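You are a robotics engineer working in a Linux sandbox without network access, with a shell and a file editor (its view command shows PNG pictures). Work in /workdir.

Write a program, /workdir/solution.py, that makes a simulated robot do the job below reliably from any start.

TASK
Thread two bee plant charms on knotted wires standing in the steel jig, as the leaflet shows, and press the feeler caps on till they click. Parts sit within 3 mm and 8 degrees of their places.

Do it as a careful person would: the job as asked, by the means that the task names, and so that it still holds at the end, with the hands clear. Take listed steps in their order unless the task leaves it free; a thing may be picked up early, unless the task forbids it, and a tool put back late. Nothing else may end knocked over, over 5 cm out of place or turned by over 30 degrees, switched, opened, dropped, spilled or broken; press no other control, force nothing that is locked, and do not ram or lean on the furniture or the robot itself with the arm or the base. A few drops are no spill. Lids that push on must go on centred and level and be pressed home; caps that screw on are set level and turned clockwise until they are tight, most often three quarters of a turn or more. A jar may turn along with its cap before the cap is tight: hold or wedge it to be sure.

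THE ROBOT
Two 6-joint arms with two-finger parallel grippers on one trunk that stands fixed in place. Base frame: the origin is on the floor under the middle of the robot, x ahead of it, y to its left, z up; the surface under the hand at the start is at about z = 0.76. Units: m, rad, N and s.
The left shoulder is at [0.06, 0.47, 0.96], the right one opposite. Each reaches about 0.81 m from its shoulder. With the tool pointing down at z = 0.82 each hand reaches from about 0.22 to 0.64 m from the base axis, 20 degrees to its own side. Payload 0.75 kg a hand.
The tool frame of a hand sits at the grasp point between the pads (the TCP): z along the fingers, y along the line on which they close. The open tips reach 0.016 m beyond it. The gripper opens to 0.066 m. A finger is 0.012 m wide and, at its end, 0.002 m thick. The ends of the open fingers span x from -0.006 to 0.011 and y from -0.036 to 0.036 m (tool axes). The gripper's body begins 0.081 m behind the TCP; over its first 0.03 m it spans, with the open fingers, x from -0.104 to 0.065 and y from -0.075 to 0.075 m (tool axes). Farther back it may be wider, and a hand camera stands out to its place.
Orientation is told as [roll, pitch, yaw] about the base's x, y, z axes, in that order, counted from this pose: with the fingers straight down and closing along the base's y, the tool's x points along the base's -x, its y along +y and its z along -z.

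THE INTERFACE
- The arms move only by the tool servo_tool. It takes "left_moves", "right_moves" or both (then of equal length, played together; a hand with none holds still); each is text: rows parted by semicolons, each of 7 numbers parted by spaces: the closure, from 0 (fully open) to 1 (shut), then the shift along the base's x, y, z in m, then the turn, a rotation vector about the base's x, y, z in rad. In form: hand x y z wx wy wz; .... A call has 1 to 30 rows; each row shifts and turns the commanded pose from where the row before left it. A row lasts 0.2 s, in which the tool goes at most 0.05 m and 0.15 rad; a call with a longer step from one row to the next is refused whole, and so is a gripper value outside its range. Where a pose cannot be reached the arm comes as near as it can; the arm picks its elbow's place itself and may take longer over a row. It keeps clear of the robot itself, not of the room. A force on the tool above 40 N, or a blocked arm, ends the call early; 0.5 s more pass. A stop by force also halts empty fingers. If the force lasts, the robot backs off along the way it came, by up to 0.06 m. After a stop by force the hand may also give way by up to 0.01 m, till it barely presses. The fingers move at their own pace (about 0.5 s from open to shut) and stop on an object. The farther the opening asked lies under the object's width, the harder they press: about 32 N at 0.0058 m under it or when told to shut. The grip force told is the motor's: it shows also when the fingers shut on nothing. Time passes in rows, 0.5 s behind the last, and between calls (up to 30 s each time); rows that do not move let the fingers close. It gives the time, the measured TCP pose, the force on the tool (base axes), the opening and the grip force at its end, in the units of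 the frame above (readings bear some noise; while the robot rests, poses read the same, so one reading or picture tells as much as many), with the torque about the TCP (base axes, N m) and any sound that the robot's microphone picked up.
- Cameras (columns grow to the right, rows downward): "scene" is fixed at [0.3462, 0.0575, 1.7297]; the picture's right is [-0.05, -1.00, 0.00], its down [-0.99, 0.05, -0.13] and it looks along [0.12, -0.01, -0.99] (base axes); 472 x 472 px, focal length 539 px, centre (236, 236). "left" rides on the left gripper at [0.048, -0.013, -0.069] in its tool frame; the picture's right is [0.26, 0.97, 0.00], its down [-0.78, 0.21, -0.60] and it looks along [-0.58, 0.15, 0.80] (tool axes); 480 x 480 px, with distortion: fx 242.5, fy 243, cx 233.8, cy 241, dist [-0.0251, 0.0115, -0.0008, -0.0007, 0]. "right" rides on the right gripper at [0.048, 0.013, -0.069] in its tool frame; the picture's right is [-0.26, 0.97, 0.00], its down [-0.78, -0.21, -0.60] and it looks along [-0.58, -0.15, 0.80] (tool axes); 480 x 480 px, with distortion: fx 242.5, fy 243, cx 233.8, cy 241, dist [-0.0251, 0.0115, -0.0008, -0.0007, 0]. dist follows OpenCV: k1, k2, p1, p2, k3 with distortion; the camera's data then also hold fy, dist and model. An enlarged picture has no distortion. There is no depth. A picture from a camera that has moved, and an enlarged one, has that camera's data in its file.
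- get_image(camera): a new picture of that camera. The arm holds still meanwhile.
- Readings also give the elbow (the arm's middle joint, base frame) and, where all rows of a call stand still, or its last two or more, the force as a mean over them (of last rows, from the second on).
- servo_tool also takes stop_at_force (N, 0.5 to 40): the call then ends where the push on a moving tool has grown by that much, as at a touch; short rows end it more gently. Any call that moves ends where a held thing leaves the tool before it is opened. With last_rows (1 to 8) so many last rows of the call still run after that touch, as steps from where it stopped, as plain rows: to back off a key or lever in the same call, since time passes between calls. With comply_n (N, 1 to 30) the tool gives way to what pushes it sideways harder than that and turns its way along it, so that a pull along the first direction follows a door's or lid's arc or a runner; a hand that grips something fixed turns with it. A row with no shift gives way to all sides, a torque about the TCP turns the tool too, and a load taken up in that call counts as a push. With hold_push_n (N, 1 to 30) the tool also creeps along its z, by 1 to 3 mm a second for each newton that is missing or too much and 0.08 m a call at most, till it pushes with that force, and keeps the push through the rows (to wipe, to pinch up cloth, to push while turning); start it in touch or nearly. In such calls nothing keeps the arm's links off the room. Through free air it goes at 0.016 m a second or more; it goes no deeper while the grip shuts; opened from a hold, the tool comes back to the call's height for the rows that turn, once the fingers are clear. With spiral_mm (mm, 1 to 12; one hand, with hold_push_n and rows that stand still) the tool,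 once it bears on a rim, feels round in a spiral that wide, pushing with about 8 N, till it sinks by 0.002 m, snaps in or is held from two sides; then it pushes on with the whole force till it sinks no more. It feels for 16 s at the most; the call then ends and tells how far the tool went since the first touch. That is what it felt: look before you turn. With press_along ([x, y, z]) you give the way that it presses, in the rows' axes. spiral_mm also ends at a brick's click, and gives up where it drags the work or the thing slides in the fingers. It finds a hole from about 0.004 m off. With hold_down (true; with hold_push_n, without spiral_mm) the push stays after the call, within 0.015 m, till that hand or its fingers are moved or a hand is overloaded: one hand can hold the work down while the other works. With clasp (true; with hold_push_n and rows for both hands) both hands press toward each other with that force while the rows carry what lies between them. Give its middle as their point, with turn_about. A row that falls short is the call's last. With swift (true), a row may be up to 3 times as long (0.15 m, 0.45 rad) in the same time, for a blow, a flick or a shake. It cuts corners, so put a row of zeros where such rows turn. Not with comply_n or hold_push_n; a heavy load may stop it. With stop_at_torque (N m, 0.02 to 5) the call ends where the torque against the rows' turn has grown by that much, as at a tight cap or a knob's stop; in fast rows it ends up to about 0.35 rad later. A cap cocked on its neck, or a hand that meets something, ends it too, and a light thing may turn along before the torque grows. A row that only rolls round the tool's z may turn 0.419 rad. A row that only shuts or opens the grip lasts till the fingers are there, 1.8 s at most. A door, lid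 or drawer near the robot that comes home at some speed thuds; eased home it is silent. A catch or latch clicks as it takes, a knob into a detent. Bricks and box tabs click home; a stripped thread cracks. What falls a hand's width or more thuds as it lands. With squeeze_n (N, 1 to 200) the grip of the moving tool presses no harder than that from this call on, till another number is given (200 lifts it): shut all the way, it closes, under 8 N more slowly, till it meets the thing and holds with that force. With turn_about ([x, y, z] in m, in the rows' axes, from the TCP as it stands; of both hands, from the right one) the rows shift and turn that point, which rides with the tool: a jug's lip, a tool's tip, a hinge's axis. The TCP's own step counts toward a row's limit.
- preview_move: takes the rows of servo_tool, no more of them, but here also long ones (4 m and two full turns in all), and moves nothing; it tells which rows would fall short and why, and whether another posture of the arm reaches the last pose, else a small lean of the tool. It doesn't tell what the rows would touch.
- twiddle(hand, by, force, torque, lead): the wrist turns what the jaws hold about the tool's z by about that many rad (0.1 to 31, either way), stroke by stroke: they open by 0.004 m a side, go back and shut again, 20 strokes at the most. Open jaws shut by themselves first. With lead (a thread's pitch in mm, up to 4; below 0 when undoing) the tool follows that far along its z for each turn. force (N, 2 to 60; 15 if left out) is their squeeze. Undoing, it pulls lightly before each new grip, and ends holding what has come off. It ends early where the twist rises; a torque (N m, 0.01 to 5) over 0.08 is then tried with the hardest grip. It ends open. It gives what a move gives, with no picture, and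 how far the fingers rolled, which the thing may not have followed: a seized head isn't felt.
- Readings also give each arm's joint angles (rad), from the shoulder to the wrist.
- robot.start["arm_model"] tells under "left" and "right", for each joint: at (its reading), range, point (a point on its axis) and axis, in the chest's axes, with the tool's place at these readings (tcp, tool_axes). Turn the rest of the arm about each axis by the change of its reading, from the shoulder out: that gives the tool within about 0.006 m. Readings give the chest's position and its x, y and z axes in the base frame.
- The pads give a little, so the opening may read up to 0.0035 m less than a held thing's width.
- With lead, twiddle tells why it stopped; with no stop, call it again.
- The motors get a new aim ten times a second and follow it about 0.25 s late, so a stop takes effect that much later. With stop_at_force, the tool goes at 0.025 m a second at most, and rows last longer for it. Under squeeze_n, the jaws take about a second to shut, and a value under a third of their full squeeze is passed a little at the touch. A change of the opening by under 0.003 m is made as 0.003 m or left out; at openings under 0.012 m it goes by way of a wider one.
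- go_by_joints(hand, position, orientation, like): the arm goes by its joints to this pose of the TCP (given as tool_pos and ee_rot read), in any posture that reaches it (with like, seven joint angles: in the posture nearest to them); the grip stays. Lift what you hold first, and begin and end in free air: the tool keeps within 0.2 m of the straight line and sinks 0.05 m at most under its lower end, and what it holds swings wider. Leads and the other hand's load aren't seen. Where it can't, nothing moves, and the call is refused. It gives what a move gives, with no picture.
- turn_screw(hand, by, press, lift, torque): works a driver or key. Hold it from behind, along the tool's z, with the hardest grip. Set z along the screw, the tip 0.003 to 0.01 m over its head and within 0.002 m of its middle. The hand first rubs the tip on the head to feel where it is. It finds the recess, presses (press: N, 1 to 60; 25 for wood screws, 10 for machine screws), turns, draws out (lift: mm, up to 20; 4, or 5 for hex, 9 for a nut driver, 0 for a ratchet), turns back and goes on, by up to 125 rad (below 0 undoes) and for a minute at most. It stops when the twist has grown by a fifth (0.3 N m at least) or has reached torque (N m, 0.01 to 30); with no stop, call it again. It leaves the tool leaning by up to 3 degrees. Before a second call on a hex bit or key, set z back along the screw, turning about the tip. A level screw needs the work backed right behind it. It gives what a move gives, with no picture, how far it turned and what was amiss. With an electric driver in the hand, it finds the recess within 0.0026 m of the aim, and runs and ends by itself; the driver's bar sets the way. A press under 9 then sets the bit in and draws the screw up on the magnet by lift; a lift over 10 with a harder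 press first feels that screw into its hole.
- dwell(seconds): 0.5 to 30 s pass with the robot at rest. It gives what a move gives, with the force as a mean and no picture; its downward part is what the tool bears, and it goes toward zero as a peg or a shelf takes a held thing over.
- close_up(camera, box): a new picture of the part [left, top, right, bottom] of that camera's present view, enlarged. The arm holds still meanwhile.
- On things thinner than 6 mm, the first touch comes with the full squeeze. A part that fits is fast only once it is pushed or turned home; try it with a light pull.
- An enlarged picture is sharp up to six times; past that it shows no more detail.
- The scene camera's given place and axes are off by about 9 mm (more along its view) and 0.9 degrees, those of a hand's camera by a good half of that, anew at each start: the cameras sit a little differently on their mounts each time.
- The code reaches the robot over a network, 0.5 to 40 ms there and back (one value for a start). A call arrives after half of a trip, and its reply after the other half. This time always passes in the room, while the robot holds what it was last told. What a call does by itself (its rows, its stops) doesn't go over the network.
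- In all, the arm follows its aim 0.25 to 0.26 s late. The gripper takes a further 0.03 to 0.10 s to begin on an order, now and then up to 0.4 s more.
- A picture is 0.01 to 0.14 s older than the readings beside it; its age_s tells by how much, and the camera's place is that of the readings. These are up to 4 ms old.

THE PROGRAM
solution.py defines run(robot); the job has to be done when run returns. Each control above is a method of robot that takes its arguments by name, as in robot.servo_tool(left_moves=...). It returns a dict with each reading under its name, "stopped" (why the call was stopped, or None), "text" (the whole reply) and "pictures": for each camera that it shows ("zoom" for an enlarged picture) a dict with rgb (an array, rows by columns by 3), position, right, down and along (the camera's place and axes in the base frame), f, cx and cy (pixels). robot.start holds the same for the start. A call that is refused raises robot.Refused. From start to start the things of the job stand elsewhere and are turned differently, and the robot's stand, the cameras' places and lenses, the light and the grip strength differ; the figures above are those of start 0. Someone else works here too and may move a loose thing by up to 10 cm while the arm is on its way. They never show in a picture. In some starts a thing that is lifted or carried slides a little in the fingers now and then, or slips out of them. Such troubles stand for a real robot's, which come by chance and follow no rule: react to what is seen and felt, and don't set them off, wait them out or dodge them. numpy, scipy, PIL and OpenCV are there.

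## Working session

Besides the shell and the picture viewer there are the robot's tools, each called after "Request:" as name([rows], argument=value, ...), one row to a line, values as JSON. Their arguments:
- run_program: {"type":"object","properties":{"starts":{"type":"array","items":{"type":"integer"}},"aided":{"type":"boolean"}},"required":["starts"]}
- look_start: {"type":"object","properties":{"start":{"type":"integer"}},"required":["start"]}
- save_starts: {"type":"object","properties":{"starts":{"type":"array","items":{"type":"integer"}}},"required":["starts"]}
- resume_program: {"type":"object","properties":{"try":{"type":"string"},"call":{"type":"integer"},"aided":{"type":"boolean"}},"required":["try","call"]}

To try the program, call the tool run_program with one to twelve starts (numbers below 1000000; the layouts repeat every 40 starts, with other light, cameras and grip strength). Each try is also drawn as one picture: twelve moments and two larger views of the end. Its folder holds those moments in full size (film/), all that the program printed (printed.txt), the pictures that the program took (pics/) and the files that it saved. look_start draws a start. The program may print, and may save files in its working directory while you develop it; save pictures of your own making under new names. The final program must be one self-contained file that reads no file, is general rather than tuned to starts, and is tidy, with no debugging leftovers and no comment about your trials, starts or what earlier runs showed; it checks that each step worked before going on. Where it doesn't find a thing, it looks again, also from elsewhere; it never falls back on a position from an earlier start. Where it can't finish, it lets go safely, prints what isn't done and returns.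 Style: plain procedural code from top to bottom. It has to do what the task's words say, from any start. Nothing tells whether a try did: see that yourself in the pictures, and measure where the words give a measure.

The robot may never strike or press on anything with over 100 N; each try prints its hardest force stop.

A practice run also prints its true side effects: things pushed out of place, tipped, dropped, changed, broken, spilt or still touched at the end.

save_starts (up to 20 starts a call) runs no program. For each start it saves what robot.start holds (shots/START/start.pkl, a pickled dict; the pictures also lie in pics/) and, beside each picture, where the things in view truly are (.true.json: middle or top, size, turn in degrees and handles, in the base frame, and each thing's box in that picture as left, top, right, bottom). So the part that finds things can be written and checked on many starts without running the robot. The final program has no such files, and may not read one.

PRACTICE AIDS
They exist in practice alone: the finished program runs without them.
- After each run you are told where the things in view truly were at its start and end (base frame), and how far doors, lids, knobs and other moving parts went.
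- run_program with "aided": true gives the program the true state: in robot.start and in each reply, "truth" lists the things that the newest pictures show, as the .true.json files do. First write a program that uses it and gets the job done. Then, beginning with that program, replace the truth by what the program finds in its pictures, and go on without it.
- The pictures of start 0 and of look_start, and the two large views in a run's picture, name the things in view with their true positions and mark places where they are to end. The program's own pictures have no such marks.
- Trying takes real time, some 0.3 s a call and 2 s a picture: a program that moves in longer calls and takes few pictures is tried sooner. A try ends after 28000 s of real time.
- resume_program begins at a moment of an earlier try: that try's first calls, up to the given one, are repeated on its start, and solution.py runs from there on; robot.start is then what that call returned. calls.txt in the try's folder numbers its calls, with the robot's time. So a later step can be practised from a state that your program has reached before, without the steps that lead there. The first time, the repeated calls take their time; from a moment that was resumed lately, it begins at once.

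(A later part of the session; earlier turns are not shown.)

```bash
cd /workdir; cat src/35_survey.py; cat dev/mkres.py; cat dev/exp_lean.py; cat dev/lean1.py
```

```text
# ---------------------------------------------------------------- finding and inspecting parts

TABLE = np.array([[-160.0, -380.0], [195.0, 380.0]])  # the part of the table that is searched
SURVEY_POSES = ((-130, 90, 250, -10, 0, 0), (-110, 220, 200, -60, -10, -30), (10, 90, 230, -35, 35, -130), (20, 120, 230, -50, 35, 130))


def parts(kind, threaded=False):
    return [thing for thing in STATE["things"] if thing["kind"] == kind and ("hole" in thing) == threaded]


def missing():
    return [kind for kind in ORDER if len(parts(kind)) + len(parts(kind, True)) < 2]


def stack(hole):
    """The wire at a hole of the jig and the parts on it, from the bottom up."""
    return [thing for kind in ORDER for thing in parts(kind, True) if thing["hole"] == hole]


def open_holes(kind):
    return [hole for hole in (0, 1) if len(stack(hole)) == ORDER.index(kind)]


def seat(kind, hole, turn=0.0):
    return STATE["jig"] @ shift([0, HOLES[hole], SEATS[kind]]) @ spin(2, turn)


def lean_through(hole, point):
    """Leans the wire at a hole, with the parts on it, so that it runs through a world point."""
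    foot = carry(seat("wire", hole), (12 - WIRE) * UP)
    axis = nudged(shift(foot), np.r_[np.cross(UP, unit(point - foot)), 0, 0, 0])
    for thing in stack(hole):
        thing["pose"] = axis @ shift((SEATS[thing["kind"]] - foot[2]) * UP) @ spin(2, yaw_of(thing["pose"]))


def middle_of(thing):
    return carry(thing["pose"], dict(wire=np.mean(KNOT), wings=3, cap=5, jig=JIG_TOP).get(thing["kind"], 0) * UP)


def span_of(thing):
    return dict(wire=75, wings=72, cap=40, jig=130).get(thing["kind"], 34) + 2 * thing["doubt"]


def nearer_hand(place):
    return "left" if carry(inverse(ARM["left"]["base"]), place)[1] > 0 else "right"


def free_hand(place):
    """The hand that is to look at a place; the other one goes out of its way."""
    hand = nearer_hand(place)
    hand = OTHER[hand] if ARM[hand]["held"] else hand
    park(OTHER[hand])
    return hand


def look_from_elsewhere(hand, thing, eyes, elevations, facing, span):
    """One more close picture of a thing, from another side than some earlier eyes; none if there is no such place."""
    at = middle_of(thing)
    covered = unit(np.reshape(eyes, (-1, 3)) - at)
    marks = at + ring_places(4, 4) + np.outer([0, 3, -3, 3, -3, 3, -3], UP)
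    placed = place_camera(hand, marks, span_of(thing) * 0.6, (110, 110 + max(span, 110)), elevations,
                          lambda sides: 4 * np.exp(5 * (np.abs(sides @ covered.T) - 1)).sum(1) - sides @ facing, [thing])
    return [look(hand, at, span)] if placed else []


def eyes_of(views):
    return [view["pose"][:3, 3] for view in views]


def tidy_pose(kind, pose):
    """Of the poses that look the same, the one with the part's y level and its z up, or else toward the nearer shoulder."""
    inward = unit(shoulder_of(nearer_hand(pose[:3, 3])) - pose[:3, 3]) * [1, 1, 0]
    if kind in ("body", "collar") and pose[:3, 2] @ (UP + 0.5 * inward) < 0:
        pose = pose @ spin(0, np.pi)
    return pose @ spin(2, np.arctan2(pose[2, 1], pose[2, 0])) if kind in ROUND and abs(pose[2, 2]) < 0.9 else pose


def inspect(thing, kinds=()):
    """Finds the kind and the exact pose of a thing that is within its doubt of where it is thought to be."""
    hand, views = free_hand(thing["pose"][:3, 3]), []
    upright = "hole" in thing or thing["kind"] == "wire"
    elevations, front = ((5, 50), np.array([-1.0, 0, 0])) if upright else ((20, 75), np.zeros(3))
    for _ in range(2):
        for _ in range(2):
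            views += look_from_elsewhere(hand, thing, eyes_of(views), elevations, front, span_of(thing))
        if len(views) < 2:
            return False
        reach = (thing["doubt"] + 2, thing["doubt"] + 2, 3 if upright else 5)
        if thing["kind"] == "wire":
            fit = dict(fit_wire(thing, views[-2:], 6), kind="wire")
        else:
            fit = best_fit(dict(identify(kind, thing["pose"][:3, 3], views[-2:], reach, [thing], upright), kind=kind)
                           for kind in kinds or [thing["kind"]])
        mark(views[-2:], fit["kind"], fit); log("inspect", fit["kind"], show(fit["pose"]), round(fit["score"], 2), fit["scores"], round(fit["evidence"]), fit["pieces"].round(), np.round([fit["eyes"], fit.get("lead", 0)]))  #DEV
        seen = believed(fit, 35 if upright else 45 if fit["kind"] in ("tail", "collar") else 60)
        if (seen and fit["scores"].min() > 0.5) or (fit["evidence"] < 20 and not upright):
            break
        if not upright:
            thing["pose"] = fit["pose"]
    if not seen:
        return False
    thing.update(kind=fit["kind"], pose=fit["pose"], doubt=0)
    views = views[-2:]
    for extra in range(4 if thing["kind"] == "head" else 0):
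        if fit["lead"] > 15 and fit["eyes"] > 15:
            break
        facing = -2 * thing["pose"][:3, 0] * (extra % 2 == 0)
        views += look_from_elsewhere(hand, thing, eyes_of(views), (15, 75), facing, span_of(thing))
        fit = identify("head", thing["pose"][:3, 3], views, (2, 2, 2), [thing], upright)
        mark(views, "head", fit); log("  eyes", show(fit["pose"]), round(fit["score"], 2), fit["pieces"].round(), round(fit["eyes"]), round(fit["lead"]))  #DEV
        thing["pose"] = fit["pose"]
    thing["pose"] = tidy_pose(thing["kind"], thing["pose"])
    return True


def find_jig():
    """Looks where the jig has got to, and how the wires lean in it."""
    jig, views = dict(kind="jig", pose=STATE["jig"], doubt=10), []
    for wire in parts("wire", True):
        wire["doubt"] = 12
    hand = free_hand(jig["pose"][:3, 3])
    for reach in (8, 20, 45):
        while len(views) < 2 and (more := look_from_elsewhere(hand, jig, eyes_of(views), (35, 75), -UP, 150 + reach)):
            views += more
        fit = fit_jig(views, reach) if views else None
        if fit and shown_by_all(fit, 60) and believed(fit, 100):
            STATE["jig"] = shift(-fit["pose"][2, 3] * UP) @ fit["pose"]
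            break
        views = views[1:]
    for wire in parts("wire", True):
        lean_through(wire["hole"], seat("wire", wire["hole"])[:3, 3])
        wire["doubt"] = 3
    for wire in parts("wire", True):
        inspect(wire)
        lean_through(wire["hole"], wire["pose"][:3, 3])


def seen_in_place(thing, hole):
    """Looks whether a part sits at its place at a hole of the jig. It counts as being there until it is forgotten."""
    thing.update(pose=seat(thing["kind"], hole), hole=hole, doubt=3)
    STATE["things"] = all_but(thing) + [thing]
    if not inspect(thing) or thing["pose"][2, 3] < SEATS[thing["kind"]] - 2.5:
        return False
    if thing["kind"] == "wire":
        lean_through(hole, thing["pose"][:3, 3])
    return True


def odd_pixels(view):
    """How far each pixel differs in brightness and warmth from the bare surface around it, and which surface it shows."""
    eye, size = view["pose"][:3, 3], len(view["rgb"])
    ways = rays(view, np.stack(np.meshgrid(*[np.arange(0.5, size, 2)] * 2), -1))
    solids = screens(view) + [planes_of([*peg, 0] + turned([(0, 5.5), (17, 5.5), (22, 1.5)], 6)) for peg in PEGS]
    tones = np.log(cv2.GaussianBlur(view["rgb"], (0, 0), 0.5) + 10) @ np.float32([[0.33, 0.5], [0.33, 0.5], [0.33, -1]])
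    odd, surfaces = np.zeros_like(tones), np.zeros((size, size))
    for number, height in enumerate((0, MAT_TOP, JIG_TOP), 1):
        points = eye + ways * (height - eye[2]) / np.minimum(ways[..., 2:], -0.05)
        bare = [np.abs(carry(inverse(STATE["table"]), points)[..., :2] - TABLE.mean(0)) < np.ptp(TABLE, axis=0) / 2, np.abs(points[..., :2]) < MAT,
                np.abs(carry(inverse(STATE["jig"]), points)[..., :2]) < JIG - 2][number - 1].all(-1)
        if bare.any():
            shaded = gaps(points[bare], np.zeros(1), bench()[number:]) < 5
            bare[bare] = ~shaded & ~hidden(eye, points[bare] + 0.2 * UP, solids).any(1)
        bare = cv2.erode(cv2.resize(np.float32(bare), (size, size), interpolation=cv2.INTER_NEAREST), np.ones((3, 3)))
        weight = bare
        for blur, slack in ((30, 0.3), (16, 0.15), (9, 0.1)):
            usual = cv2.GaussianBlur(tones * weight[..., None], (0, 0), blur) / (cv2.GaussianBlur(weight, (0, 0), blur)[..., None] + 1e-9)
            weight = bare / (1 + (length(tones - usual) / slack) ** 2) ** 2
        odd, surfaces = odd + (tones - usual) * bare[..., None], np.where(bare, number, surfaces)
    return odd, surfaces


def survey_map(views):
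    """A grid of places just over the bench, and at each how much the views show there: anything, warm colour, black."""
    grid = np.stack(np.meshgrid(*[np.arange(low, high, 2.0) for low, high in TABLE.T], [6.0], indexing="ij"), -1)[:, :, 0]
    grid = carry(STATE["table"], grid)
    on_jig = (np.abs(carry(inverse(STATE["jig"]), grid)[..., :2]) < JIG).all(-1)
    grid[..., 2] += np.where(on_jig, JIG_TOP, (np.abs(grid[..., :2]) < BOARD).all(-1) * MAT_TOP)
    votes = np.zeros((*on_jig.shape, 4))
    for view in views:
        odd, surfaces = odd_pixels(view)
        unlike_shade = np.where(surfaces == 2, odd.max(-1), length(odd))
        signs = np.dstack([np.clip(unlike_shade / 0.15 - 1, 0, 1), odd[..., 1] > 0.6, (odd[..., 0] < -0.7) & (odd[..., 1] < 0.6), surfaces > 0])
        pixels, depth = project(view, grid), carry(inverse(view["pose"]), grid)[..., 2]
        weight = in_picture(view, pixels) * (depth > 50) * np.minimum(250 / length(grid - view["pose"][:3, 3]), 1) ** 2
        for high in (False, True):
            shown = cv2.GaussianBlur(np.float32(signs * ((surfaces == 3) == high)[..., None]), (0, 0), 1.2)
            votes += sample(shown, pixels) * (weight * (on_jig == high))[..., None]
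    votes = cv2.GaussianBlur(votes, (0, 0), 1.5)
    return grid, votes[..., :3] / (votes[..., 3:] + 0.03 * len(views))


def survey_views():
    """Whole pictures of the bench from both hands, each time from somewhat different places."""
    views = []
    for hand in HANDS:
        park(OTHER[hand])
        shape_fingers(hand, 66)
        for row in SURVEY_POSES:
            if travel(hand, posture(hand, *RNG.normal(row, [12, 12, 5, 8, 3, 8]))):
                views.append(look(hand))
    return views


def survey(views, tried):
    """Looks closely at the likeliest places in some whole pictures until no part is missing, but at none for a third time."""
    grid, votes = survey_map(views)
    strength = votes.sum(-1) * np.where((grid[..., 0] < 135) & (np.abs(grid[..., 1]) < 290), 1, 0.3)
    peaks = np.argwhere((strength == cv2.dilate(strength, np.ones((9, 9)))) & (strength > 0.22))
    keep_map(grid, votes)  #DEV
    for row, column in sorted(peaks, key=lambda peak: -strength[tuple(peak)])[:22]:
        place, (_, warm, black) = grid[row, column], votes[row, column]
        if not missing() or any(length(load_balls(thing["kind"], thing["pose"])[:, :3] - place).min() < 9 for thing in STATE["things"]):
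            continue
        if sum(length(place - earlier) < 6 for earlier in tried) > 1:
            continue
        tried.append(place)
        log("candidate", place, votes[row, column])  #DEV
        groups = [("body", "cap", "collar", "tail")] if warm > 0.15 else [("head", "tail"), ("wings",)][::1 if black > 0.25 else -1]
        for kinds in groups:
            kinds = [kind for kind in kinds if kind in missing() or kind in ("body", "cap", "head")]
            thing = dict(kind=(kinds or ["wings"])[-1], pose=shift(place), doubt=6)
            for _ in range(3 if "wings" in kinds else 0):
                weight = (length(grid - thing["pose"][:3, 3]) < 28) * np.clip(votes[..., 0] - 0.1 - votes[..., 1], 1e-6, 0.3)
                thing.update(pose=shift(np.tensordot(weight, grid) / weight.sum()), doubt=16)
            if set(kinds) & set(missing()) and inspect(thing, kinds):
                STATE["things"] = [other for other in STATE["things"] if length(other["pose"][:3, 3] - thing["pose"][:3, 3]) > 5] + [thing]
                break


def find_parts(kind):
    """Makes sure that the loose parts of a kind are known exactly, and searches the bench for any that are gone."""
    tried = []
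    for attempt in range(4):
        for thing in parts(kind):
            if (thing["doubt"] or len(parts(kind)) + len(parts(kind, True)) > 2) and not inspect(thing):
                forget(thing)
        for hole in open_holes(kind) if attempt == 2 else ():
            if kind in missing() and not seen_in_place(thing := dict(kind=kind), hole):
                forget(thing)
        if kind not in missing():
            break
        survey(follow_board(survey_views()), tried)
    return parts(kind)


import pickle,base64,sys,zlib
run,st,body=sys.argv[1:4]
d=pickle.load(open(f'/workdir/runs/{int(run):03d}_start{st}/dump.pkl','rb'))
b=base64.b64encode(zlib.compress(pickle.dumps((d['arm'],d['state'])))).decode()
open('/workdir/dev/exp_res.py','w').write(f'''
import base64, zlib
def restore(robot):
    arm, state = pickle.loads(zlib.decompress(base64.b64decode("{b}")))
    ARM.update(arm); STATE.update(state); STATE["robot"] = robot
    pics = robot.start.setdefault("pictures", {{}})
    for c in HANDS:
        if c not in pics: pics[c] = robot.get_image(camera=c)["pictures"][c]
    take_readings(robot.start)
def run(robot):
    global CAP
    CAP = 20000
    try:
        restore(robot)
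        experiment()
    except Exception:
        import traceback; log(traceback.format_exc()); print("CRASH", traceback.format_exc()[-900:])
    finally:
        dump()
'''+open(body).read())
def truth():
    r = STATE["robot"].get_image(camera="scene")
    t = r.get("truth")
    t = t.get("things", t) if isinstance(t, dict) else t
    try:
        log("TRUTH", [(x["name"][:9], x["centre"], x["yaw"], x["tilt"]) for x in t if any(w in x["name"] for w in ("cap", "jig", "wire", "wings", "head"))])
    except Exception:
        log("TRUTH?", str(t)[:1500])
def experiment():
    for _ in range(2):
        look_at_leans()
    for k in range(6):
        look_at_leans()
        for h in HANDS * 2: park(h)
        truth()
        cap = sorted(parts("cap", True), key=lambda c: c["hole"])[k % 2]
        reseat(cap)
        look_over(o for o in stack(cap["hole"]) if o is not cap)
    look_at_leans()
    stand_back()
    truth()
    report()
import re,sys,numpy as np
np.set_printoptions(precision=1,suppress=True,sign=' ',floatmode='fixed')
def vecs(l): return [np.array(x.replace(',',' ').split(),float) for x in re.findall(r'\[([^\]]*)\]',l)]
for s in (41,44,45,47,49,51,53,56,58,67,69,71):
    L=open(f'/workdir/runs/032_start{s}/log.txt').read().split('\n')
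    states={0:[[]],1:[[]]}; moves={0:[],1:[]}
    for i,l in enumerate(L):
        if ' LEAN ' in l: states[int(l.split()[3])][-1].append(vecs(l)[0][:2])
        if ' stood ' in l:
            h=0 if vecs(L[i+1])[0][1]>0 else 1
            w=[x for x in L[i+2:i+14] if 'glide' in x]
            jump=max([np.linalg.norm(vecs(x)[0]) for x in w[:4]]+[0])
            moves[h].append((vecs(l)[0],vecs(l)[1],jump)); states[h].append([])
    for h in (0,1):
        for k,(m,hd,jump) in enumerate(moves[h]):
            if not states[h][k] or not states[h][k+1]: continue
            a=np.mean(states[h][k],0); b=np.mean(states[h][k+1],0); hd=hd[:2]; pr=np.array([-hd[1],hd[0]])
            print(s,h,'before',a,'%.1f'%np.linalg.norm(a),'moved along %.1f side %4.1f up %.1f'%(m[:2]@hd,m[:2]@pr,m[2]),'after',b,'%.1f n%d'%(np.linalg.norm(b),len(states[h][k+1])),'along %4.1f side %4.1f'%(b@hd,b@pr),'jump %.1f'%jump)
```

```bash
cd /workdir; cat src/15_room.py; cat dev/mock_study.py; cat dev/dr1.py; cat dev/dv.py
```

```text
# ---------------------------------------------------------------- the hand's shape, obstacles and paths

TIP = 16.3  # the fingers end this far beyond the tool's origin
PAD = np.array([4.0, 0.0, 13.0])  # where they hold small things
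BOARD, MAT, MAT_TOP = np.array([85.0, 200.0]), np.array([79.0, 194.0]), 10.1
JIG_MIDDLE, JIG, JIG_TOP = np.array([10.0, 0.0]), np.array([24.0, 55.0]), 38.0
BLOCKS, BLOCK_TOP, DISH = np.array([[54.0, 95.0], [54.0, -95.0]]), 34.0, (160.0, 275.0)
PEGS = [(x, y * side) for x, y in ((2, 90), (2, 130), (2, 172), (54, 158), (-50, 105), (-50, 155)) for side in (1, -1)]
PARK = (-190, 330, 270, 0, 0, 0)
RAISED = np.outer([0, 0.05, 0.12, 0.22, 0.35], np.eye(6)[1])  # lifts of the whole arm at the shoulder


def finger_section(depth, opening):
    """Limits in x and the inner and outer y of a finger at a depth behind its end."""
    inner, root = opening / 2 + 0.108 * min(depth, 34), max(depth - 34, 0)
    return (max(-0.9 - 0.364 * depth - 0.1 * root, -32), 8.8 + 0.2 * depth + 0.25 * root,
            inner, inner + min(1.45 + 0.34 * depth + 0.45 * root, 28))


def finger_balls(opening):
    """The fingers as balls (x, y, z, radius) in the tool frame, with more margin farther from the tips."""
    balls = []
    for depth in (0.7, 3.5, 7, 11.5, 17, 25, 35, 47, 60, 74):
        low, high, inner, outer = finger_section(depth, opening)
        radius = (outer - inner) / 2
        for x in np.linspace(low + radius, high - radius, 4 if depth < 10 else 3):
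            balls += [(x, side * (inner + radius), TIP - depth, radius + 0.06 * depth) for side in (1, -1)]
    return balls


def hand_balls(hand, opening):
    balls = finger_balls(opening) + [(x, y, -88, 27) for x in (-12, 12) for y in (-58, -29, 0, 29, 58)]
    balls += [(*(ARM[hand]["mount"][:3, 3] + [3, 0, -11]), 18), (32, -13 * SIDE[hand], -84, 12)]
    balls += [(-10, 0, -125, 40), (-10, 0, -160, 40), (0, 0, -200, 42), (-55, 0, -120, 22), (-95, 10, -116, 36), (-95, -10, -116, 36)]
    return np.array(balls, float)


def arm_balls(hand, joints, opening, load=None):
    """Centres in the world and radii of the balls of a hand, its forearm and what it holds."""
    balls = hand_balls(hand, opening)
    balls = balls if load is None else np.vstack([load, balls])
    elbow, wrist, tool = (ARM[hand]["base"] @ link for link in links(hand, joints + ARM[hand]["offsets"]))
    forearm = carry(elbow, np.outer([0, 60, 120, 180, 235], UP))
    return np.concatenate([carry(tool, balls[:, :3]), forearm], -2), np.r_[balls[:, 3], [36.0] * 5]


def boxes(centres, halves=0.0, radii=0.0):
    """Obstacles are rounded boxes: centre, half sizes, radius."""
    centres = np.reshape(centres, (-1, 3))
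    return np.hstack([centres, np.broadcast_to(halves, centres.shape), np.broadcast_to(radii, len(centres))[:, None]])


def bench():
    """Table, board, jig, blocks, dish, pegs, the clutter behind and beside them, and the robot's trunk."""
    return np.vstack([
        boxes([0, 0, -50], [1000, 1000, 50]), boxes([0, 0, 0], [*BOARD, MAT_TOP]),
        boxes(STATE["jig"][:3, 3], np.abs(STATE["jig"][:3, :3]) @ [*JIG, JIG_TOP]),
        boxes([[*block, 0] for block in BLOCKS], [11, 11, BLOCK_TOP]), boxes(carry(STATE["table"], [*DISH, 0]), [36, 36, 5], 22),
        boxes([[*peg, 11] for peg in PEGS], 0, 5), boxes([[*peg, 15] for peg in PEGS], [0, 0, 5], 1),
        boxes(carry(STATE["table"], [[400, y, 0] for y in range(-800, 801, 200)]), [195, 110, 270]),
        boxes(carry(STATE["table"], [[x, y, 0] for x in range(-400, 201, 200) for y in (700, -700)]), [110, 310, 110]),
        boxes(carry(ARM["left"]["base"], [0, 0, 700]), [165, 560, 230])])


def obstacles(hand, without=(), anywhere=20):
    """Everything that a hand keeps clear of, but for the named things. An unseen part of some height may lie anywhere."""
    other = OTHER[hand]
    centres, radii = arm_balls(other, np.array([ARM[other]["joints"], *ARM[other]["sweep"]]), ARM[other]["opening"])
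    stout = (radii > 6) | (np.arange(len(radii)) % 4 == 0)
    found = [bench(), boxes([0, 0, 0], [1000, 1000, anywhere]), boxes([0, 0, 0], [*BOARD, MAT_TOP + anywhere])]
    found += [boxes(balls[stout], 0, radii[stout] + 8) for balls in centres]
    found += [thing_boxes(thing) for thing in STATE["things"] if all(thing is not skip for skip in without)]
    return np.vstack(found)


def gaps(centres, radii, things, far=30.0):
    """Free distance from each ball to the nearest obstacle, up to a distance that counts as far."""
    flat, sizes = np.float32(centres).reshape(-1, 3), np.broadcast_to(radii, centres.shape[:-1]).ravel()
    order = np.argsort(flat[:, 2] - sizes)
    flat, sizes = flat[order].T.copy(), np.float32(sizes[order])
    low, high = np.minimum.accumulate(flat - sizes, 1) - far, np.maximum.accumulate(flat + sizes, 1) + far
    reach = things[:, 3:6] + things[:, 6:]
    counts = np.searchsorted(flat[2] - sizes, things[:, 2] + reach[:, 2] + far)
    near = (counts > 0) & ((things[:, :3] + reach > low[:, counts - 1].T) & (things[:, :3] - reach < high[:, counts - 1].T)).all(1)
    nearest = far + sizes
    for thing, count in zip(np.float32(things[near]), counts[near]):
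        outside = np.abs(flat[:, :count] - thing[:3, None]) - thing[3:6, None]
        distance = np.sqrt((np.maximum(outside, 0) ** 2).sum(0)) + np.minimum(outside.max(0), 0)
        np.minimum(nearest[:count], distance - thing[6], out=nearest[:count])
    found = np.empty_like(nearest)
    found[order] = nearest - sizes
    return found.reshape(centres.shape[:-1])


def clearance(hand, joints, opening, things, load=None, far=15.0):
    """Least free distance of the arm in each posture, also between its wrist box and its own forearm."""
    centres, radii = arm_balls(hand, joints, opening, load)
    own = length(centres[..., -7:-5, None, :] - centres[..., None, -5:, :]).min((-1, -2)) - 62
    return np.minimum(gaps(centres, radii, things, far).min(-1), np.where(own < 0, own, far))


def retreats(hand, joints):
    """Postures to back off to: raised at the shoulder, or with the tool shifted up and back in various ways."""
    tool = tool_pose(hand, joints)
    ways = unit(UP - RNG.uniform(0, 2, (40, 1)) * tool[:3, 2] + RNG.normal(0, 0.25, (40, 3))) * RNG.uniform(30, 130, (40, 1))
    shifted = joints_for(hand, shift(ways) @ tool)
    return np.vstack([joints - RAISED, shifted[np.abs(shifted - joints).max(1) < 0.7]])


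def free_way(hand, goal, margin, wander):
    """Postures that lead to a goal posture clear of everything, lifting over things if need be; None if none do."""
    arm, held = ARM[hand], ARM[hand]["held"]
    start, things = arm["joints"], obstacles(hand, [held])
    load = None if held is None else load_balls(held["kind"], held["grip"])
    ends = np.array([start, goal])
    room, end_tips = clearance(hand, ends, arm["opening"], things, load) - 1.5, tool_pose(hand, ends)[:, :3, 3]
    if room[1] < -2:
        log("goal blocked", hand, room)  #DEV
        return None

    def clear(*corners):
        path = np.vstack([np.linspace(a, b, int(np.abs(b - a) @ [70, 70, 50, 20, 25, 12]) + 2) for a, b in zip(corners, corners[1:])])
        needed = np.minimum((room + 0.15 * length(tool_pose(hand, path)[:, None, :3, 3] - end_tips)).min(1), margin)
        return all((clearance(hand, path[first::5], arm["opening"], things, load) >= needed[first::5]).all()
                   for first in (0, 2, 4, 1, 3) if first < len(path))

    for way in sorted(([start - a, goal - b] for a in RAISED for b in RAISED if not wander), key=lambda way: -way[0][1] - way[1][1]):
        if clear(start, *way, goal):
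            return way + [goal]
    leaving, coming = ([back for back in retreats(hand, end) if clear(end, back)] or [end] for end in ends)
    for _ in range(500):
        first, last = RNG.choice(leaving), RNG.choice(coming)
        middle = first + RNG.uniform() * (last - first) + RNG.normal(-RAISED[4], [0.25, 0.25, 0.3, 0.4, 0.3, 0.4]) * RNG.uniform(0.3, 1.1)
        way = [first, np.clip(middle, JOINT_LOW, JOINT_HIGH), last]
        if clear(*way):
            return way + [goal]
    log("no way for", hand, room)  #DEV
    return None


def travel(hand, goal):
    """Goes to a posture, by another way if the arm falls short. False if it doesn't get there."""
    for attempt in range(0 if np.isnan(goal).any() else 3):
        corners = free_way(hand, goal, 12, attempt > 0) or free_way(hand, goal, 7, True)
        if corners is None or follow(hand, corners):
            return corners is not None
    return False


def posture(hand, x, y, z, heading, lean, roll):
    """Joint readings for a tool place and attitude over the table, told for the left hand; the right one mirrors them."""
    return joints_for(hand, STATE["table"] @ pointing((x, y * SIDE[hand], z), heading * SIDE[hand], lean, roll * SIDE[hand]))


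def park(hand):
    goal = posture(hand, *PARK)
    return np.abs(goal - ARM[hand]["joints"]).max() < 0.05 or travel(hand, goal)


def shape_fingers(hand, opening, squeeze=200):
    """Opens or shuts the empty fingers, at the parking place if something is in their way where they are."""
    arm, things = ARM[hand], obstacles(hand, anywhere=0)
    if abs(opening - arm["opening"]) > 1:
        if min(clearance(hand, arm["joints"], between, things) for between in np.linspace(arm["opening"], opening, 9)) < 5:
            park(hand)
        set_fingers(hand, opening, squeeze)


def straight(hand, goal, pace=10.0):
    """Takes the tool along a straight line to a pose, or as far along it as the arm reaches."""
    start = tool_pose(hand)
    twist = twist_between(start, goal)
    count = int(length(twist[3:]) / 15 + length(twist[:3]) / 0.1) + 1
    poses = np.array([nudged(start, twist * share) for share in np.linspace(0, 1, count + 1)[1:]])
    corners = joints_for(hand, poses, 0.08)
    usable = np.abs(np.diff(np.vstack([ARM[hand]["joints"], corners]), axis=0)).max(1) < 0.5
    corners = corners[np.cumsum(~usable) == 0]
    return len(corners) > 0 and follow(hand, corners, pace) and len(corners) == count


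import dv, lib, re
from dv import *
D=load(30,21)
lines=open('/workdir/runs/030_start21/log.txt').read().split('\n')
for i,l in enumerate(lines):
    if 'studied' in l and 'refit head' in ''.join(lines[i-4:i]):
        n=int(l.split()[1][1:]); print(l[:150]); break
vs=[V(D,k) for k in (n-3,n-2,n-1)]
hand=vs[2]['camera']
for h in HANDS: ARM[h].update(vs[2]['cal'][h])
print(vs[2]['arms'])
ARM[hand]['joints']=vs[2]['arms'][hand][0]
pose=[m for m in D['views'][n-1]['marks'] if m[0]=='head'][0][1]
thing=dict(kind='head',pose=pose,grip=inverse(tool_pose(hand))@pose,doubt=0,width=12)
STATE['things']=[thing]; ARM[hand]['held']=thing
q=list(vs[:2])*3
lib.park=lambda h:True; lib.hold_out=lambda h,t:True; lib.look_from_elsewhere=lambda *a:[q.pop(0)]; lib.own_view=lambda h,t:vs[2]
lib.aligned=lambda v,h:v; lib.mark=lambda *a:None; lib.log=lambda *a:print(*a)
print(lib.study(hand,thing))
from dv import *
for st,n,k in ((71,253,4),(44,225,5),(44,268,5),(51,222,5),(53,237,5),(47,130,3),(49,125,3),(47,225,3),(47,253,5),(58,267,3)):
    D=load(32,st); vs=[D['views'][i] for i in range(n-k,n)]
    hand=vs[2]['camera']
    for h in HANDS: ARM[h].update(vs[2]['cal'][h])
    ref=tool_pose(hand,vs[2]['arms'][hand][0])
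    print(st,n,hand,[(v['camera'][0],round(v['clock']),(twist_between(ref,tool_pose(hand,v['arms'][hand][0]))*[57,57,57,1,1,1]).round(1)) for v in vs])
from lib import *
import glob
def load(run,start=None):
    f=sorted(glob.glob(f'/workdir/runs/{int(run):03d}_start{"*" if start is None else start}/dump.pkl'))[0]
    D=pickle.load(open(f,'rb')); ARM.update(D['arm']); STATE['table']=np.eye(4); STATE['in_vain']={}; STATE.update(D['state'])
    for v in D['views']: v['png']=v['rgb']; v['rgb']=None
    return D
def V(D,n):
    v=dict(D['views'][n]); v['rgb']=np.float32(cv2.imdecode(v['png'],1)); v['slopes']=tone_slopes(v['rgb'],1.1); v.setdefault('slack',0.5); return v
def img(v,gamma=1): return np.ascontiguousarray(np.uint8(255*(v['rgb'][...,::-1]/255)**gamma))
def dots(im,uv,col=(0,0,255),r=1):
    for u in np.reshape(uv,(-1,2)):
        if np.isfinite(u).all() and abs(u).max()<5000: cv2.circle(im,tuple(np.int32(u*16)),r*16 if r>=1 else int(r*16),col,-1,cv2.LINE_AA,4)
def sheet(ims,n=4,labels=None,flip=True,size=480,f='/workdir/dev/m.png'):
    W=np.zeros((size*((len(ims)+n-1)//n),size*min(n,len(ims)),3),'uint8')
    for k,i in enumerate(ims):
        i=cv2.resize(i,(size,size),interpolation=cv2.INTER_AREA); i=np.ascontiguousarray(i[::-1,::-1]) if flip else i
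        if labels is not None: cv2.putText(i,str(labels[k]),(3,14),0,0.45,(0,0,0),3); cv2.putText(i,str(labels[k]),(3,14),0,0.45,(0,255,255),1)
        W[size*(k//n):size*(k//n+1),size*(k%n):size*(k%n+1)]=i
    cv2.imwrite(f,W)
def rect(v,origin,ex,ez,half,size=640,gamma=0.8,step=2):
    g=(np.arange(size)+0.5)/size*2*half-half
    P=origin+g[None,:,None]*ex-g[:,None,None]*ez
    im=sample(v['rgb'],project(v,P)); im=np.ascontiguousarray(np.uint8(255*(im[...,::-1].clip(0,255)/255)**gamma))
    for a in range(-int(half)//step*step,int(half)+1,step):
        for b in range(-int(half)//step*step,int(half)+1,step):
            cv2.circle(im,(int((a+half)/2/half*size),int((b+half)/2/half*size)),2 if a==0 or b==0 else 1,(0,0,255) if a%10 or b%10 else (0,255,0),-1)
    return im
if __name__=='__main__':
    import sys
    D=load(sys.argv[1],sys.argv[2]); ns=eval(sys.argv[3]); g=float(sys.argv[4]) if len(sys.argv)>4 else 1; sz=int(sys.argv[5]) if len(sys.argv)>5 else 480
    ns=[n for n in ns if n<len(D['views'])]; STATE['things']=[]
    def marked(n):
        v=V(D,n); im=img(v,g)
        for h in HANDS: ARM[h].update(v['cal'][h])
        last={}
        for kind,T,o,sc in v.get('marks',[]): last.setdefault(kind,(T,o))
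        for kind,(T,o) in last.items():
            px=outline(v,SHAPES[kind],T,screens(v),0.7)[1]; dots(im,px+o*scale_at(v,T[:3,3]),(0,0,255) if kind!='wire' else (0,255,0),1)
        return im
    sheet([marked(n) for n in ns],1920//sz,labels=list(ns),size=sz)
```

```bash
cd /workdir; cat src/25_shapes.py; cat src/40_grips.py
```

```text
# ---------------------------------------------------------------- the parts' shapes

ORDER = ("wire", "tail", "body", "collar", "wings", "head", "cap")
ROUND = ORDER[:4]  # parts that may sit at any turn about the wire
# Height of each part's origin in the finished charm.
SEATS = dict(wire=135.3, tail=73.4, body=89.4, collar=104.3, wings=112.3, head=122.3, cap=133.6)
# Each part has its own frame: origin in the middle of its bead, z along the hole. The finished
# charm has every part's axes parallel to the world's. Profiles list (z, radius) from the bottom up.
PROFILES = {
    "tail": ((-5, 2.3), (-4.15, 3.3), (-2.45, 4.7), (-0.75, 5.5), (0.9, 5.95), (3.35, 6.0), (5, 4.45)),
    "body": ((-11, 2.85), (-10, 4.15), (-8, 5.35), (-4.95, 6.5), (-3.15, 6.9), (0, 7.07), (2.1, 6.95), (4.45, 6.65),
             (8, 5.35), (10, 4.15), (11, 2.85)),
    "collar": ((-3.9, 3.6), (-3.3, 5.4), (-2, 6.35), (0, 6.75), (2, 6.35), (3.3, 5.4), (3.9, 3.6)),
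    "wings": ((-4.05, 3.9), (-3.55, 4.5), (3.55, 4.5), (4.05, 3.9)),
    "head": ((-6.03, 2.6), (-5.7, 3.8), (-5, 4.9), (-3.5, 6.08), (-1.8, 6.63), (0, 6.76), (1.8, 6.63), (3.5, 6.08),
             (5, 4.9), (5.7, 3.8), (6.03, 2.6)),
    "cap": ((-5.25, 3.96), (-3.7, 5.47), (3.3, 5.47), (5.25, 3.45)),
}
BLADE = np.array([(4.65, -1.9), (4.65, 2.5), (12.3, 8.9), (18.3, 11.8), (24.95, 10.35), (27.55, 4.55), (24.75, -2.25),
                  (18.3, -5.8), (10.45, -5.4)])
FEELER = np.array([7.5, 16.3])
EYE_GAP = 0.96  # the turn about the wire from one of a head's eyes to the other
EYES = spin(2, np.pi + np.array([0.5, -0.5]) * EYE_GAP) @ shift([6.85, 0, 0.9]) @ spin(1, np.pi / 2 - 0.1)
MOUTH = 1.87  # radius of a hole at the bead's face
HOLES, COUNTERSINK = (35.0, -35.0), 2.6  # the holes lie along the jig's y
WIRE, KNOT = 121.0, (-71.8, -66.9)  # the wire's frame lies at its top
# How an outline's inside differs from its outside in (brightness, warmth). Small numbers ask for
# a strong edge, and zeros stand for any way.
DARK, LIGHT, WHITE, WARM, COLD, ANY = (-1.0, 0.3), (1.0, 0.0), (0.45, 0.0), (0.0, 0.8), (-0.7, -0.3), (0.0, 0.0)


def turned(profile, count=36):
    angles = np.linspace(0, 2 * np.pi, count, endpoint=False)
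    return np.vstack([np.c_[radius * np.cos(angles), radius * np.sin(angles), np.full(count, z)] for z, radius in profile])


def ball(centre, radius, count=20):
    return centre + turned([(radius * np.sin(a), radius * np.cos(a)) for a in np.linspace(-1.4, 1.4, count // 2)], count)


def planes_of(points, margin=0.0):
    """The faces of a convex solid as rows (outward normal, offset), moved outward by a margin."""
    return np.unique(ConvexHull(points).equations.round(2), axis=0) - [0, 0, 0, margin]


def blade(side, inset, thickness):
    sides = unit(np.roll(BLADE, -1, 0) - BLADE)
    corners = BLADE + inset * (sides - np.roll(sides, 1, 0)) / np.abs(np.linalg.det(np.stack([sides, np.roll(sides, 1, 0)], 1)))[:, None]
    return np.array([(x, y * side, z) for y, z in corners for x in (-thickness / 2, thickness / 2)])


def make_shape(kind):
    """A part as convex pieces with their contrasts and weights, the solids that hide things, and balls that fill it."""
    if kind == "wire":
        knot = [(z, 2.7) for z in KNOT]
        return dict(pieces=[(turned([(0, 0.7), (-WIRE, 0.7)], 12), ANY, 1), (turned(knot), ANY, 1)], solids=[planes_of(turned(knot, 12))],
                    balls=np.array([(0, 0, z, 1.5) for z in np.linspace(-WIRE + 1.5, 0, 21)] + [(0, 0, np.mean(KNOT), 3.5)]))
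    if kind == "jig":
        top = np.array([(x * JIG[0], y * JIG[1], JIG_TOP) for x in (-1, 1) for y in (-1, 1)])
        pieces = [(top, ANY, 1)] + [(turned([(JIG_TOP, COUNTERSINK)]) + [0, y, 0], ANY, 2) for y in HOLES]
        return dict(pieces=pieces, solids=[], balls=np.c_[top * 0.6 + 0.4 * JIG_TOP * UP, np.full(4, 25)])
    profile = np.array(PROFILES[kind])
    (bottom, _), (top, _), radius = profile[0], profile[-1], profile[:, 1].max()
    pieces = [(turned(profile), dict(tail=DARK, head=DARK, wings=ANY).get(kind, WARM), 1)]
    pieces += [(turned([(z, MOUTH)], 24), ANY, 2) for z in (bottom, top)[:1 if kind == "cap" else 2]]
    solids = [planes_of(turned(profile, 12), -0.05)]
    balls = [(0, 0, z, min(radius, top)) for z in np.unique([min(bottom + radius, 0), 0, max(top - radius, 0)])]
    if radius > top + 1:
        balls += [(*place, top) for place in turned([(0, radius - top)], 6)]
    if kind in ("tail", "wings", "cap"):
        pieces += [(turned([crease]), ANY, 0.6) for crease in dict(tail=profile[-2:], wings=profile[::3], cap=profile)[kind]]
    if kind == "body":
        bands = ((0, 4, WARM), (3, 5, COLD), (4, 7, WARM), (6, 8, COLD), (7, 11, WARM))
        pieces[:1] = [(turned(profile[first:last]), contrast, 1) for first, last, contrast in bands]
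    if kind == "head":
        pieces += [(carry(eye, turned([(0, 1.57), (0.4, 1.0)], 12)), WHITE, 3) for eye in EYES]
    for side in (1, -1):
        if kind == "cap":
            pieces.append((ball(np.r_[0, FEELER * [side, 1]], 1.5), DARK, 2))
            solids.append(planes_of(ball(np.r_[0, FEELER * [side, 1]], 1.4, 8)))
            balls += [(0, side * y, z, size) for y, z, size in ((1.6, 6.5, 1), (2.3, 9, 1), (3.3, 11.5, 1), (5, 14, 1), (*FEELER, 1.7))]
        if kind == "wings":
            pieces += [(blade(side, 0, 0.5), DARK, 0.6), (blade(side, 0.85, 0.02), LIGHT, 0.6)]
            solids.append(planes_of(blade(side, 1.1, 0.04)))
            balls += [(0, side * y, z, 1.5) for y, z in np.vstack([BLADE, (BLADE + np.roll(BLADE, 1, 0)) / 2, BLADE / 2 + [8, 1.5]]) * 0.94 + [1, 0.2]]
    return dict(pieces=pieces, solids=solids, balls=np.array(balls, float))


SHAPES = {kind: make_shape(kind) for kind in (*PROFILES, "wire", "jig")}


def load_balls(kind, pose):
    balls = SHAPES[kind]["balls"]
    return np.c_[carry(pose, balls[:, :3]), balls[:, 3]]


def thing_boxes(thing):
    balls = load_balls(thing["kind"], thing["pose"])
    return boxes(balls[:, :3], 0, balls[:, 3] + thing.get("doubt", 0))


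def finger_points(opening, side, depths):
    sections = [(depth, finger_section(depth, opening)) for depth in depths]
    return np.array([(x, side * y, TIP - depth) for depth, (low, high, inner, outer) in sections
                     for x in (low, high) for y in (inner, outer)])


def finger_solids(opening, margin):
    return [planes_of(finger_points(opening, side, depths), margin) for side in (1, -1) for depths in ((0, 34), (34, 55, 85))]


def fingers_shape(opening):
    fingers = [finger_points(opening, side, (0, 34)) - PAD for side in (1, -1)]
    return dict(pieces=[(points, DARK, 1) for points in fingers], solids=[planes_of(points, -0.1) for points in fingers],
                balls=np.array([(0, side * opening / 2, -10, 12) for side in (1, -1)]))


def moved_planes(pose, planes):
    normals = planes[:, :3] @ pose[:3, :3].T
    return np.c_[normals, planes[:, 3] - normals @ pose[:3, 3]]


def screens(view, without=()):
    """The solids that may hide something in a view: bench, fingers and parts."""
    found = [np.c_[np.vstack([np.eye(3), -np.eye(3)]), np.r_[-box[:3], box[:3]] - np.tile(box[3:6], 2)] for box in bench()[1:5]]
    found[1][2, 3] += 0.5  # so that the jig doesn't hide its own top
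    for hand, (joints, opening) in view["arms"].items():
        own = hand == view["camera"]
        tool = view["pose"] @ inverse(ARM[hand]["mount"]) if own else tool_pose(hand, joints)
        found += [moved_planes(tool, planes) for planes in finger_solids(opening, 0.25 if own else 0.7)]
    for thing in STATE["things"]:
        if all(thing is not skip for skip in without):
            found += [moved_planes(thing["pose"], planes) for planes in SHAPES[thing["kind"]]["solids"]]
    return found


def hidden(eye, points, solids):
    """Which points lie behind or in a solid, seen from the eye; one column for each solid."""
    planes, firsts = np.float32(np.vstack(solids)), np.cumsum([0] + [len(planes) for planes in solids[:-1]])
    start, end = planes @ np.float32([*eye, 1]), np.float32(points) @ planes[:, :3].T + planes[:, 3]
    share = start / (start - end + 1e-9)
    enter = np.maximum.reduceat(np.where(start > 0, np.where(end < 0, share, 2), 0), firsts, 1)
    return enter < np.minimum.reduceat(np.where((start <= 0) & (end > 0), share, 1), firsts, 1)


# ---------------------------------------------------------------- choosing grips

DROPS = dict(wire=0, tail=12, body=12, collar=12, wings=2.5, head=4, cap=0)  # how far above its seat each part is let go
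# How each part rests on a flat surface: its tilt and its turn about its own axis in degrees, and the height of its origin.
RESTS = dict(wire=((90, 0, 3.2),), tail=((0, 0, 5), (90, 0, 6)), body=((0, 0, 11), (90, 0, 7)), collar=((0, 0, 3.9),),
             head=((0, 0, 6), *((90, turn, 6.8) for turn in range(0, 360, 12))), cap=((0, 0, 5.3), (105, 0, 6.3), (-105, 0, 6.3)),
             wings=((0, 0, 5.8), (116, 0, 5.9), (-116, 0, 5.9), *((tilt, turn, 4.7) for tilt in (90, -90) for turn in (8, -8))))
# Places of a part between the pads, from their middle, each with its cost.
PADS = (((0, 0, -0.8), 0), ((0, 0, 0.5), 0.3), ((2, 0, 0.3), 0.5), ((-2, 0, 0.3), 0.5), ((0, 0, 1.5), 1.2))
TURNS = np.radians(np.arange(0, 360, 12))
RELAY = 3.0  # the cost of laying a part down and taking it anew


def pinches(kind):
    """The ways to pinch a part: the fingers' line as a frame's y, the two points of touch, a cost, whether the hole stays free."""
    if kind == "wings":
        ways = [(spin(2, np.pi / 2 + slant), [[-4.5, 0, 0], [4.5, 0, 0]] @ spin(2, -slant)[:3, :3], 2 * abs(slant), True) for slant in (0, 0.3, -0.3)]
        ways += [(spin(2, np.pi / 2), [[-0.5, y, 4], [0.5, y, 4]], 3.5, True) for y in (19, -19)]
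        ways += [(spin(0, slant), [[0, 27.55, 4.55], [0, -27.55, 4.55]], 6 + 8 * abs(slant), True) for slant in (0, 0.07, -0.07)]
        for y, top, bottom, cost in ((0, 4.05, -4.05, 0.3), (18.3, 11.8, -5.8, 0.8), (-18.3, 11.8, -5.8, 0.8)):
            ways += [(spin(1, slant) @ spin(0, np.pi / 2), [[0, y, top], [0, y, bottom]], cost + 3 * abs(slant), y != 0 and abs(slant) < 0.3)
                     for slant in (0, 0.2, -0.2, 0.4, -0.4)]
        return ways + [(line @ spin(2, np.pi), ends[::-1], *rest) for line, ends, *rest in ways]
    profile = np.array(PROFILES.get(kind, [(z, 2.7) for z in KNOT]))
    rim, ways = np.array([(0, side * radius, z) for z, radius in profile for side in (1, -1)]), []
    for slant in dict(wire=[0], body=[0, 18, -18, 90, -90], cap=[0, 30, -30, 55, -55], head=[0, 30, -30, 60, -60, 90, -90]).get(kind, [0, 90, -90]):
        line = spin(0, np.radians(slant))
        ends = [rim[reach > reach.max() - 0.15].mean(0) for reach in (rim @ line[:3, 1], -rim @ line[:3, 1])]
        ways += [(turn @ line, carry(turn, ends), 0.6 * (slant != 0), slant == 0) for turn in spin(2, TURNS[:1 if abs(slant) == 90 else None])]
    return ways


def frills(kind, pose):
    """A part's feelers or wings as obstacles."""
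    balls = load_balls(kind, pose)
    thin = (balls[:, 3] < 2) & (kind in ("wings", "cap"))
    return boxes(balls[thin, :3], 0, balls[thin, 3] - 1)


def make_grips(kind):
    """All the ways to hold a part: its pose in the tool frame, its width, a cost, and whether the hole stays free."""
    rows, pitches = [], spin(1, np.radians(np.arange(0, 360, 7.5)))
    for line, ends, cost, free in pinches(kind):
        grips = pitches @ inverse(frame(line[:3, :3], np.mean(ends, 0)))
        touch = np.abs(carry(grips, ends[0]))
        grips = shift(PAD - touch[:, 2:] * UP) @ grips
        fingers = np.array(finger_balls(2 * touch[0, 1] + 2))
        room = gaps(carry(inverse(grips), fingers[:, :3]), fingers[:, 3], frills(kind, np.eye(4))).min(1)
        rows += [(grip, round(2 * touch[0, 1]), cost, free) for grip in grips[(room > 0) & (touch[:, 0] < 3.2)]]
    return {name: np.array(column) for name, column in zip(("grip", "width", "cost", "free"), zip(*rows))}


GRIPS = {kind: make_grips(kind) for kind in ORDER}


def present_grip(thing):
    return dict(grip=thing["grip"][None], width=np.array([thing["width"]]), cost=np.zeros(1), free=np.array([thing["free"]]))


def surroundings(things):
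    return np.vstack([bench()] + [thing_boxes(thing) for thing in things])


def strain(joints):
    """A cost for postures near the ends of the joints' ranges; infinite where there is no posture."""
    room = np.minimum(joints - JOINT_LOW, JOINT_HIGH - joints)
    return np.nan_to_num((4 * np.maximum(0.25 - room, 0) + 15 * np.maximum(0.1 - room, 0)).sum(-1), nan=np.inf)


def reach_cost(hand, tools, openings, things, lifts=(0, 12, 35), need=(0.4, 3.0)):
    """The cost of coming straight down to each tool pose. Less room than need[0] is barred, more than need[1] is free."""
    joints = np.array([joints_for(hand, shift(lift * UP) @ tools) for lift in lifts])
    cost = np.where(np.ptp(joints, axis=0).max(-1) < 0.6, strain(joints).max(0), np.inf)
    room = np.where(np.isfinite(cost), need[1], -1)
    for opening in np.unique(openings):
        for postures in joints:
            tried = (room >= need[0]) & (openings == opening)
            if tried.any():
                room[tried] = np.minimum(room[tried], clearance(hand, postures[tried], opening, things, far=need[1]))
    return cost + np.where(room < need[0], np.inf, 2 * (1 - room / need[1]) ** 2)


def lifts_of(thing):
    """Heights on the way up from a grip on a thing, up to where the hand is clear of it."""
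    return (0, 20, 45) if thing["kind"] == "wire" else (0, 5, 12, 22, 35) + (55,) * ("hole" in thing)


def pick_cost(hand, thing, others):
    """For each grip, the cost of taking a part from among others, the exact grip, and how wide the fingers open for it."""
    kind, grips = thing["kind"], GRIPS[thing["kind"]]
    bead = load_balls(kind, thing["pose"])[SHAPES[kind]["balls"][:, 3] > 2]
    things = np.vstack([surroundings(others), frills(kind, thing["pose"]), boxes(bead[:, :3], 0, bead[:, 3] - 0.8)])
    costs, exact, openings = np.full(len(grips["cost"]), np.inf), grips["grip"].copy(), grips["width"].copy()
    tools = thing["pose"] @ inverse(grips["grip"])
    likely = np.flatnonzero((tools[:, 2, 2] < 0.1) & (np.abs(tools[:, 2, 1]) < 0.5) & ~np.isnan(joints_for(hand, tools)[:, 0]))
    for spare, extra in ((9, 0), (6, 0.3), (3.5, 1.0), (2, 2.0)):
        for pad, more in PADS:
            tried = likely[costs[likely] > extra + more]
            moved = shift(pad) @ grips["grip"][tried]
            cost = extra + more + reach_cost(hand, thing["pose"] @ inverse(moved), grips["width"][tried] + spare, things,
                                             lifts_of(thing))
            if kind == "cap":  # fingers that reach below a cap would come to bear on the head bead
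                cost += np.maximum(moved[:, :3, 2] @ pad, 0)
            better = cost < costs[tried]
            tried = tried[better]
            costs[tried], exact[tried], openings[tried] = cost[better], moved[better], grips["width"][tried] + spare
    costs += grips["cost"] + 3 * np.maximum(np.abs(tools[:, 2, 1]) - 0.1, 0)
    for failed in thing.get("failed", []):
        costs += 2 * np.exp(-((tools[:, :3, :3] - failed[:3, :3]) ** 2).sum((1, 2)) / 0.3)
    return costs, exact, openings


def blindness(hand, kind, grips):
    """For each grip, the share of the wire under the held part that the fingers hide from the hand's own camera."""
    marks, shares = carry(grips["grip"], mouth_of(kind) - np.outer(np.arange(6, 37, 5), UP)), np.zeros(len(grips["width"]))
    for width in np.unique(grips["width"]):
        behind = hidden(ARM[hand]["mount"][:3, 3], marks[grips["width"] == width].reshape(-1, 3), finger_solids(width, 1.0)).any(1)
        shares[grips["width"] == width] = behind.reshape(-1, marks.shape[1]).mean(1)
    return shares


def thread_cost(hand, thing, hole, grips, slack=-1.0):
    """For each grip, the cost of threading a part at a hole of the jig, and its turn for it. It may be let go higher by the slack."""
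    kind, others = thing["kind"], [other for other in all_but(thing) if other.get("hole") != hole]
    things = surroundings(others + [dict(kind=other["kind"], pose=seat(other["kind"], hole, yaw_of(other["pose"]))) for other in stack(hole)[1:]])
    turns = TURNS if kind in ROUND else np.array([0] if kind == "head" else [0, np.pi])
    attitudes = np.round(grips["grip"][:, :3, 2] if kind in ROUND else grips["grip"][:, :3].reshape(-1, 12), 3)
    _, firsts, which = np.unique(np.c_[attitudes + 0.0, grips["width"]], axis=0, return_index=True, return_inverse=True)
    tools = seat(kind, hole, turns)[:, None] @ inverse(grips["grip"][firsts])
    low, high = DROPS[kind] + slack, 45 if kind == "wire" else SEATS["wire"] + 20 - PROFILES[kind][0][0] - SEATS[kind]
    openings = np.tile(grips["width"][firsts] + 4, len(turns))
    costs = reach_cost(hand, tools.reshape(-1, 4, 4), openings, things, np.linspace(low, high, 4), (0.5, 6)).reshape(len(turns), -1)
    sight = unit(carry(tools, PAD) - carry(tools, ARM[hand]["mount"][:3, 3]))
    costs += (np.maximum(-np.degrees(np.arcsin(sight[..., 2])) - 25, 0) / 40) ** 2 + 4 * np.maximum(tools[..., 2, 2] + 0.3, 0)
    best = tools[costs.argmin(0), np.arange(len(firsts))][which.ravel()] @ grips["grip"]
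    costs = np.where(grips["free"], costs.min(0)[which.ravel()], np.inf)
    if kind != "wire":
        costs += 12 * np.maximum(blindness(hand, kind, grips) - 0.5, 0)
        for grip in STATE["in_vain"].get((kind, hand, hole), []):
            costs += 2.5 * np.exp(-((carry(grips["grip"], [10 * UP, -10 * UP]) - carry(grip, [10 * UP, -10 * UP])) ** 2).sum((1, 2)) / 40)
    return costs, yaw_of(inverse(STATE["jig"]) @ best)


def free_spots(thing):
    """Places with room to lay a part down: beside each arm, and between the arms."""
    middle = (inverse(STATE["table"]) @ ARM["left"]["base"])[1, 3]
    places = np.stack(np.meshgrid(np.arange(-128, 60, 6.0), np.arange(-310, 311, 6.0), [0.0]), -1).reshape(-1, 3)
    grid = carry(STATE["table"], places)
    grid[:, 2] = (np.abs(grid[:, :2]) < BOARD).all(1) * MAT_TOP
    edge = np.abs((np.abs(grid[:, :2]) - BOARD).max(1))
    room = gaps(grid + 5 * UP, np.full(1, 20.0), np.delete(surroundings(all_but(thing)), [0, 1], 0)) + 20
    need = dict(wings=31, cap=22).get(thing["kind"], 18)
    penalty = np.where(np.minimum(room, edge) < need, np.inf, 4 * (50 - room) + 4 * np.maximum(35 - edge, 0))
    anchors = [(-70, 255), (-70, -255), (-122, middle + 130), (-122, middle - 130), (-122, middle), (-47, middle)]
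    return grid[np.unique([(penalty + length(places[:, :2] - anchor)).argmin() for anchor in anchors])]


def resting_poses(kind):
    """The poses in which a part can be laid down at the origin."""
    middle = shift(-np.mean(KNOT) * UP * (kind == "wire"))
    return np.array([shift(height * UP) @ spin(2, yaw) @ spin(1, np.radians(tilt)) @ spin(2, np.radians(turn)) @ middle
                     for tilt, turn, height in RESTS[kind] for yaw in TURNS[:1 if kind in ROUND and tilt == 0 else None]])


def lay_costs(hand, thing, spots, poses, grips, tilt=0.1, drop=1.0):
    """Pairs of a resting pose and a grip with the pads about upright, and the cost of each pair a drop over each spot."""
    backs = inverse(grips["grip"])
    pairs = np.nonzero((np.abs(poses[:, 2, :3] @ backs[:, :3, 1].T) < tilt) & (poses[:, 2, :3] @ backs[:, :3, 2].T < -0.4))
    tools, widths = poses[pairs[0]] @ backs[pairs[1]], grips["width"][pairs[1]]
    _, firsts, which = np.unique(np.c_[tools[:, :3].reshape(-1, 12).round(2) + 0.0, widths], axis=0, return_index=True, return_inverse=True)
    things = surroundings(all_but(thing))
    costs = [reach_cost(hand, shift(spot + drop * UP) @ tools[firsts], widths[firsts] + 8, things)[which.ravel()] for spot in spots]
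    lying = 1.0 * (poses[pairs[0], 2, 2] < 0.5) * (thing["kind"] != "wings")
    return *pairs, np.reshape(costs, (len(spots), -1)) + lying


def plan_relays(thing, hole):
    """The least cost of getting a part threaded from each resting pose at each free spot, and from each grip of each hand."""
    kind, grips = thing["kind"], GRIPS[thing["kind"]]
    from_grip = {hand: thread_cost(hand, thing, hole, grips)[0] for hand in HANDS}
    spots, poses = free_spots(thing), resting_poses(kind)
    tables, from_rest = {hand: lay_costs(hand, thing, spots, poses, grips) for hand in HANDS}, np.full((len(spots), len(poses)), np.inf)
    for _ in range(3):
        for hand, (pose, grip, costs) in tables.items():
            for spot in range(len(spots)):
                np.minimum.at(from_rest[spot], pose, costs[spot] + grips["cost"][grip] + from_grip[hand][grip])
        for hand, (pose, grip, costs) in tables.items():
            np.minimum.at(from_grip[hand], grip, (costs + from_rest[:, pose]).min(0) + RELAY)
    return dict(from_grip=from_grip, spots=spots, poses=poses, from_rest=from_rest)


def best_pick(picks, onward):
    """The cheapest of all hands' grips, given the cost of going on from each: cost, hand, grip's number."""
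    return min(((picks[hand][0] + onward[hand]).min(), hand, (picks[hand][0] + onward[hand]).argmin()) for hand in HANDS)
```

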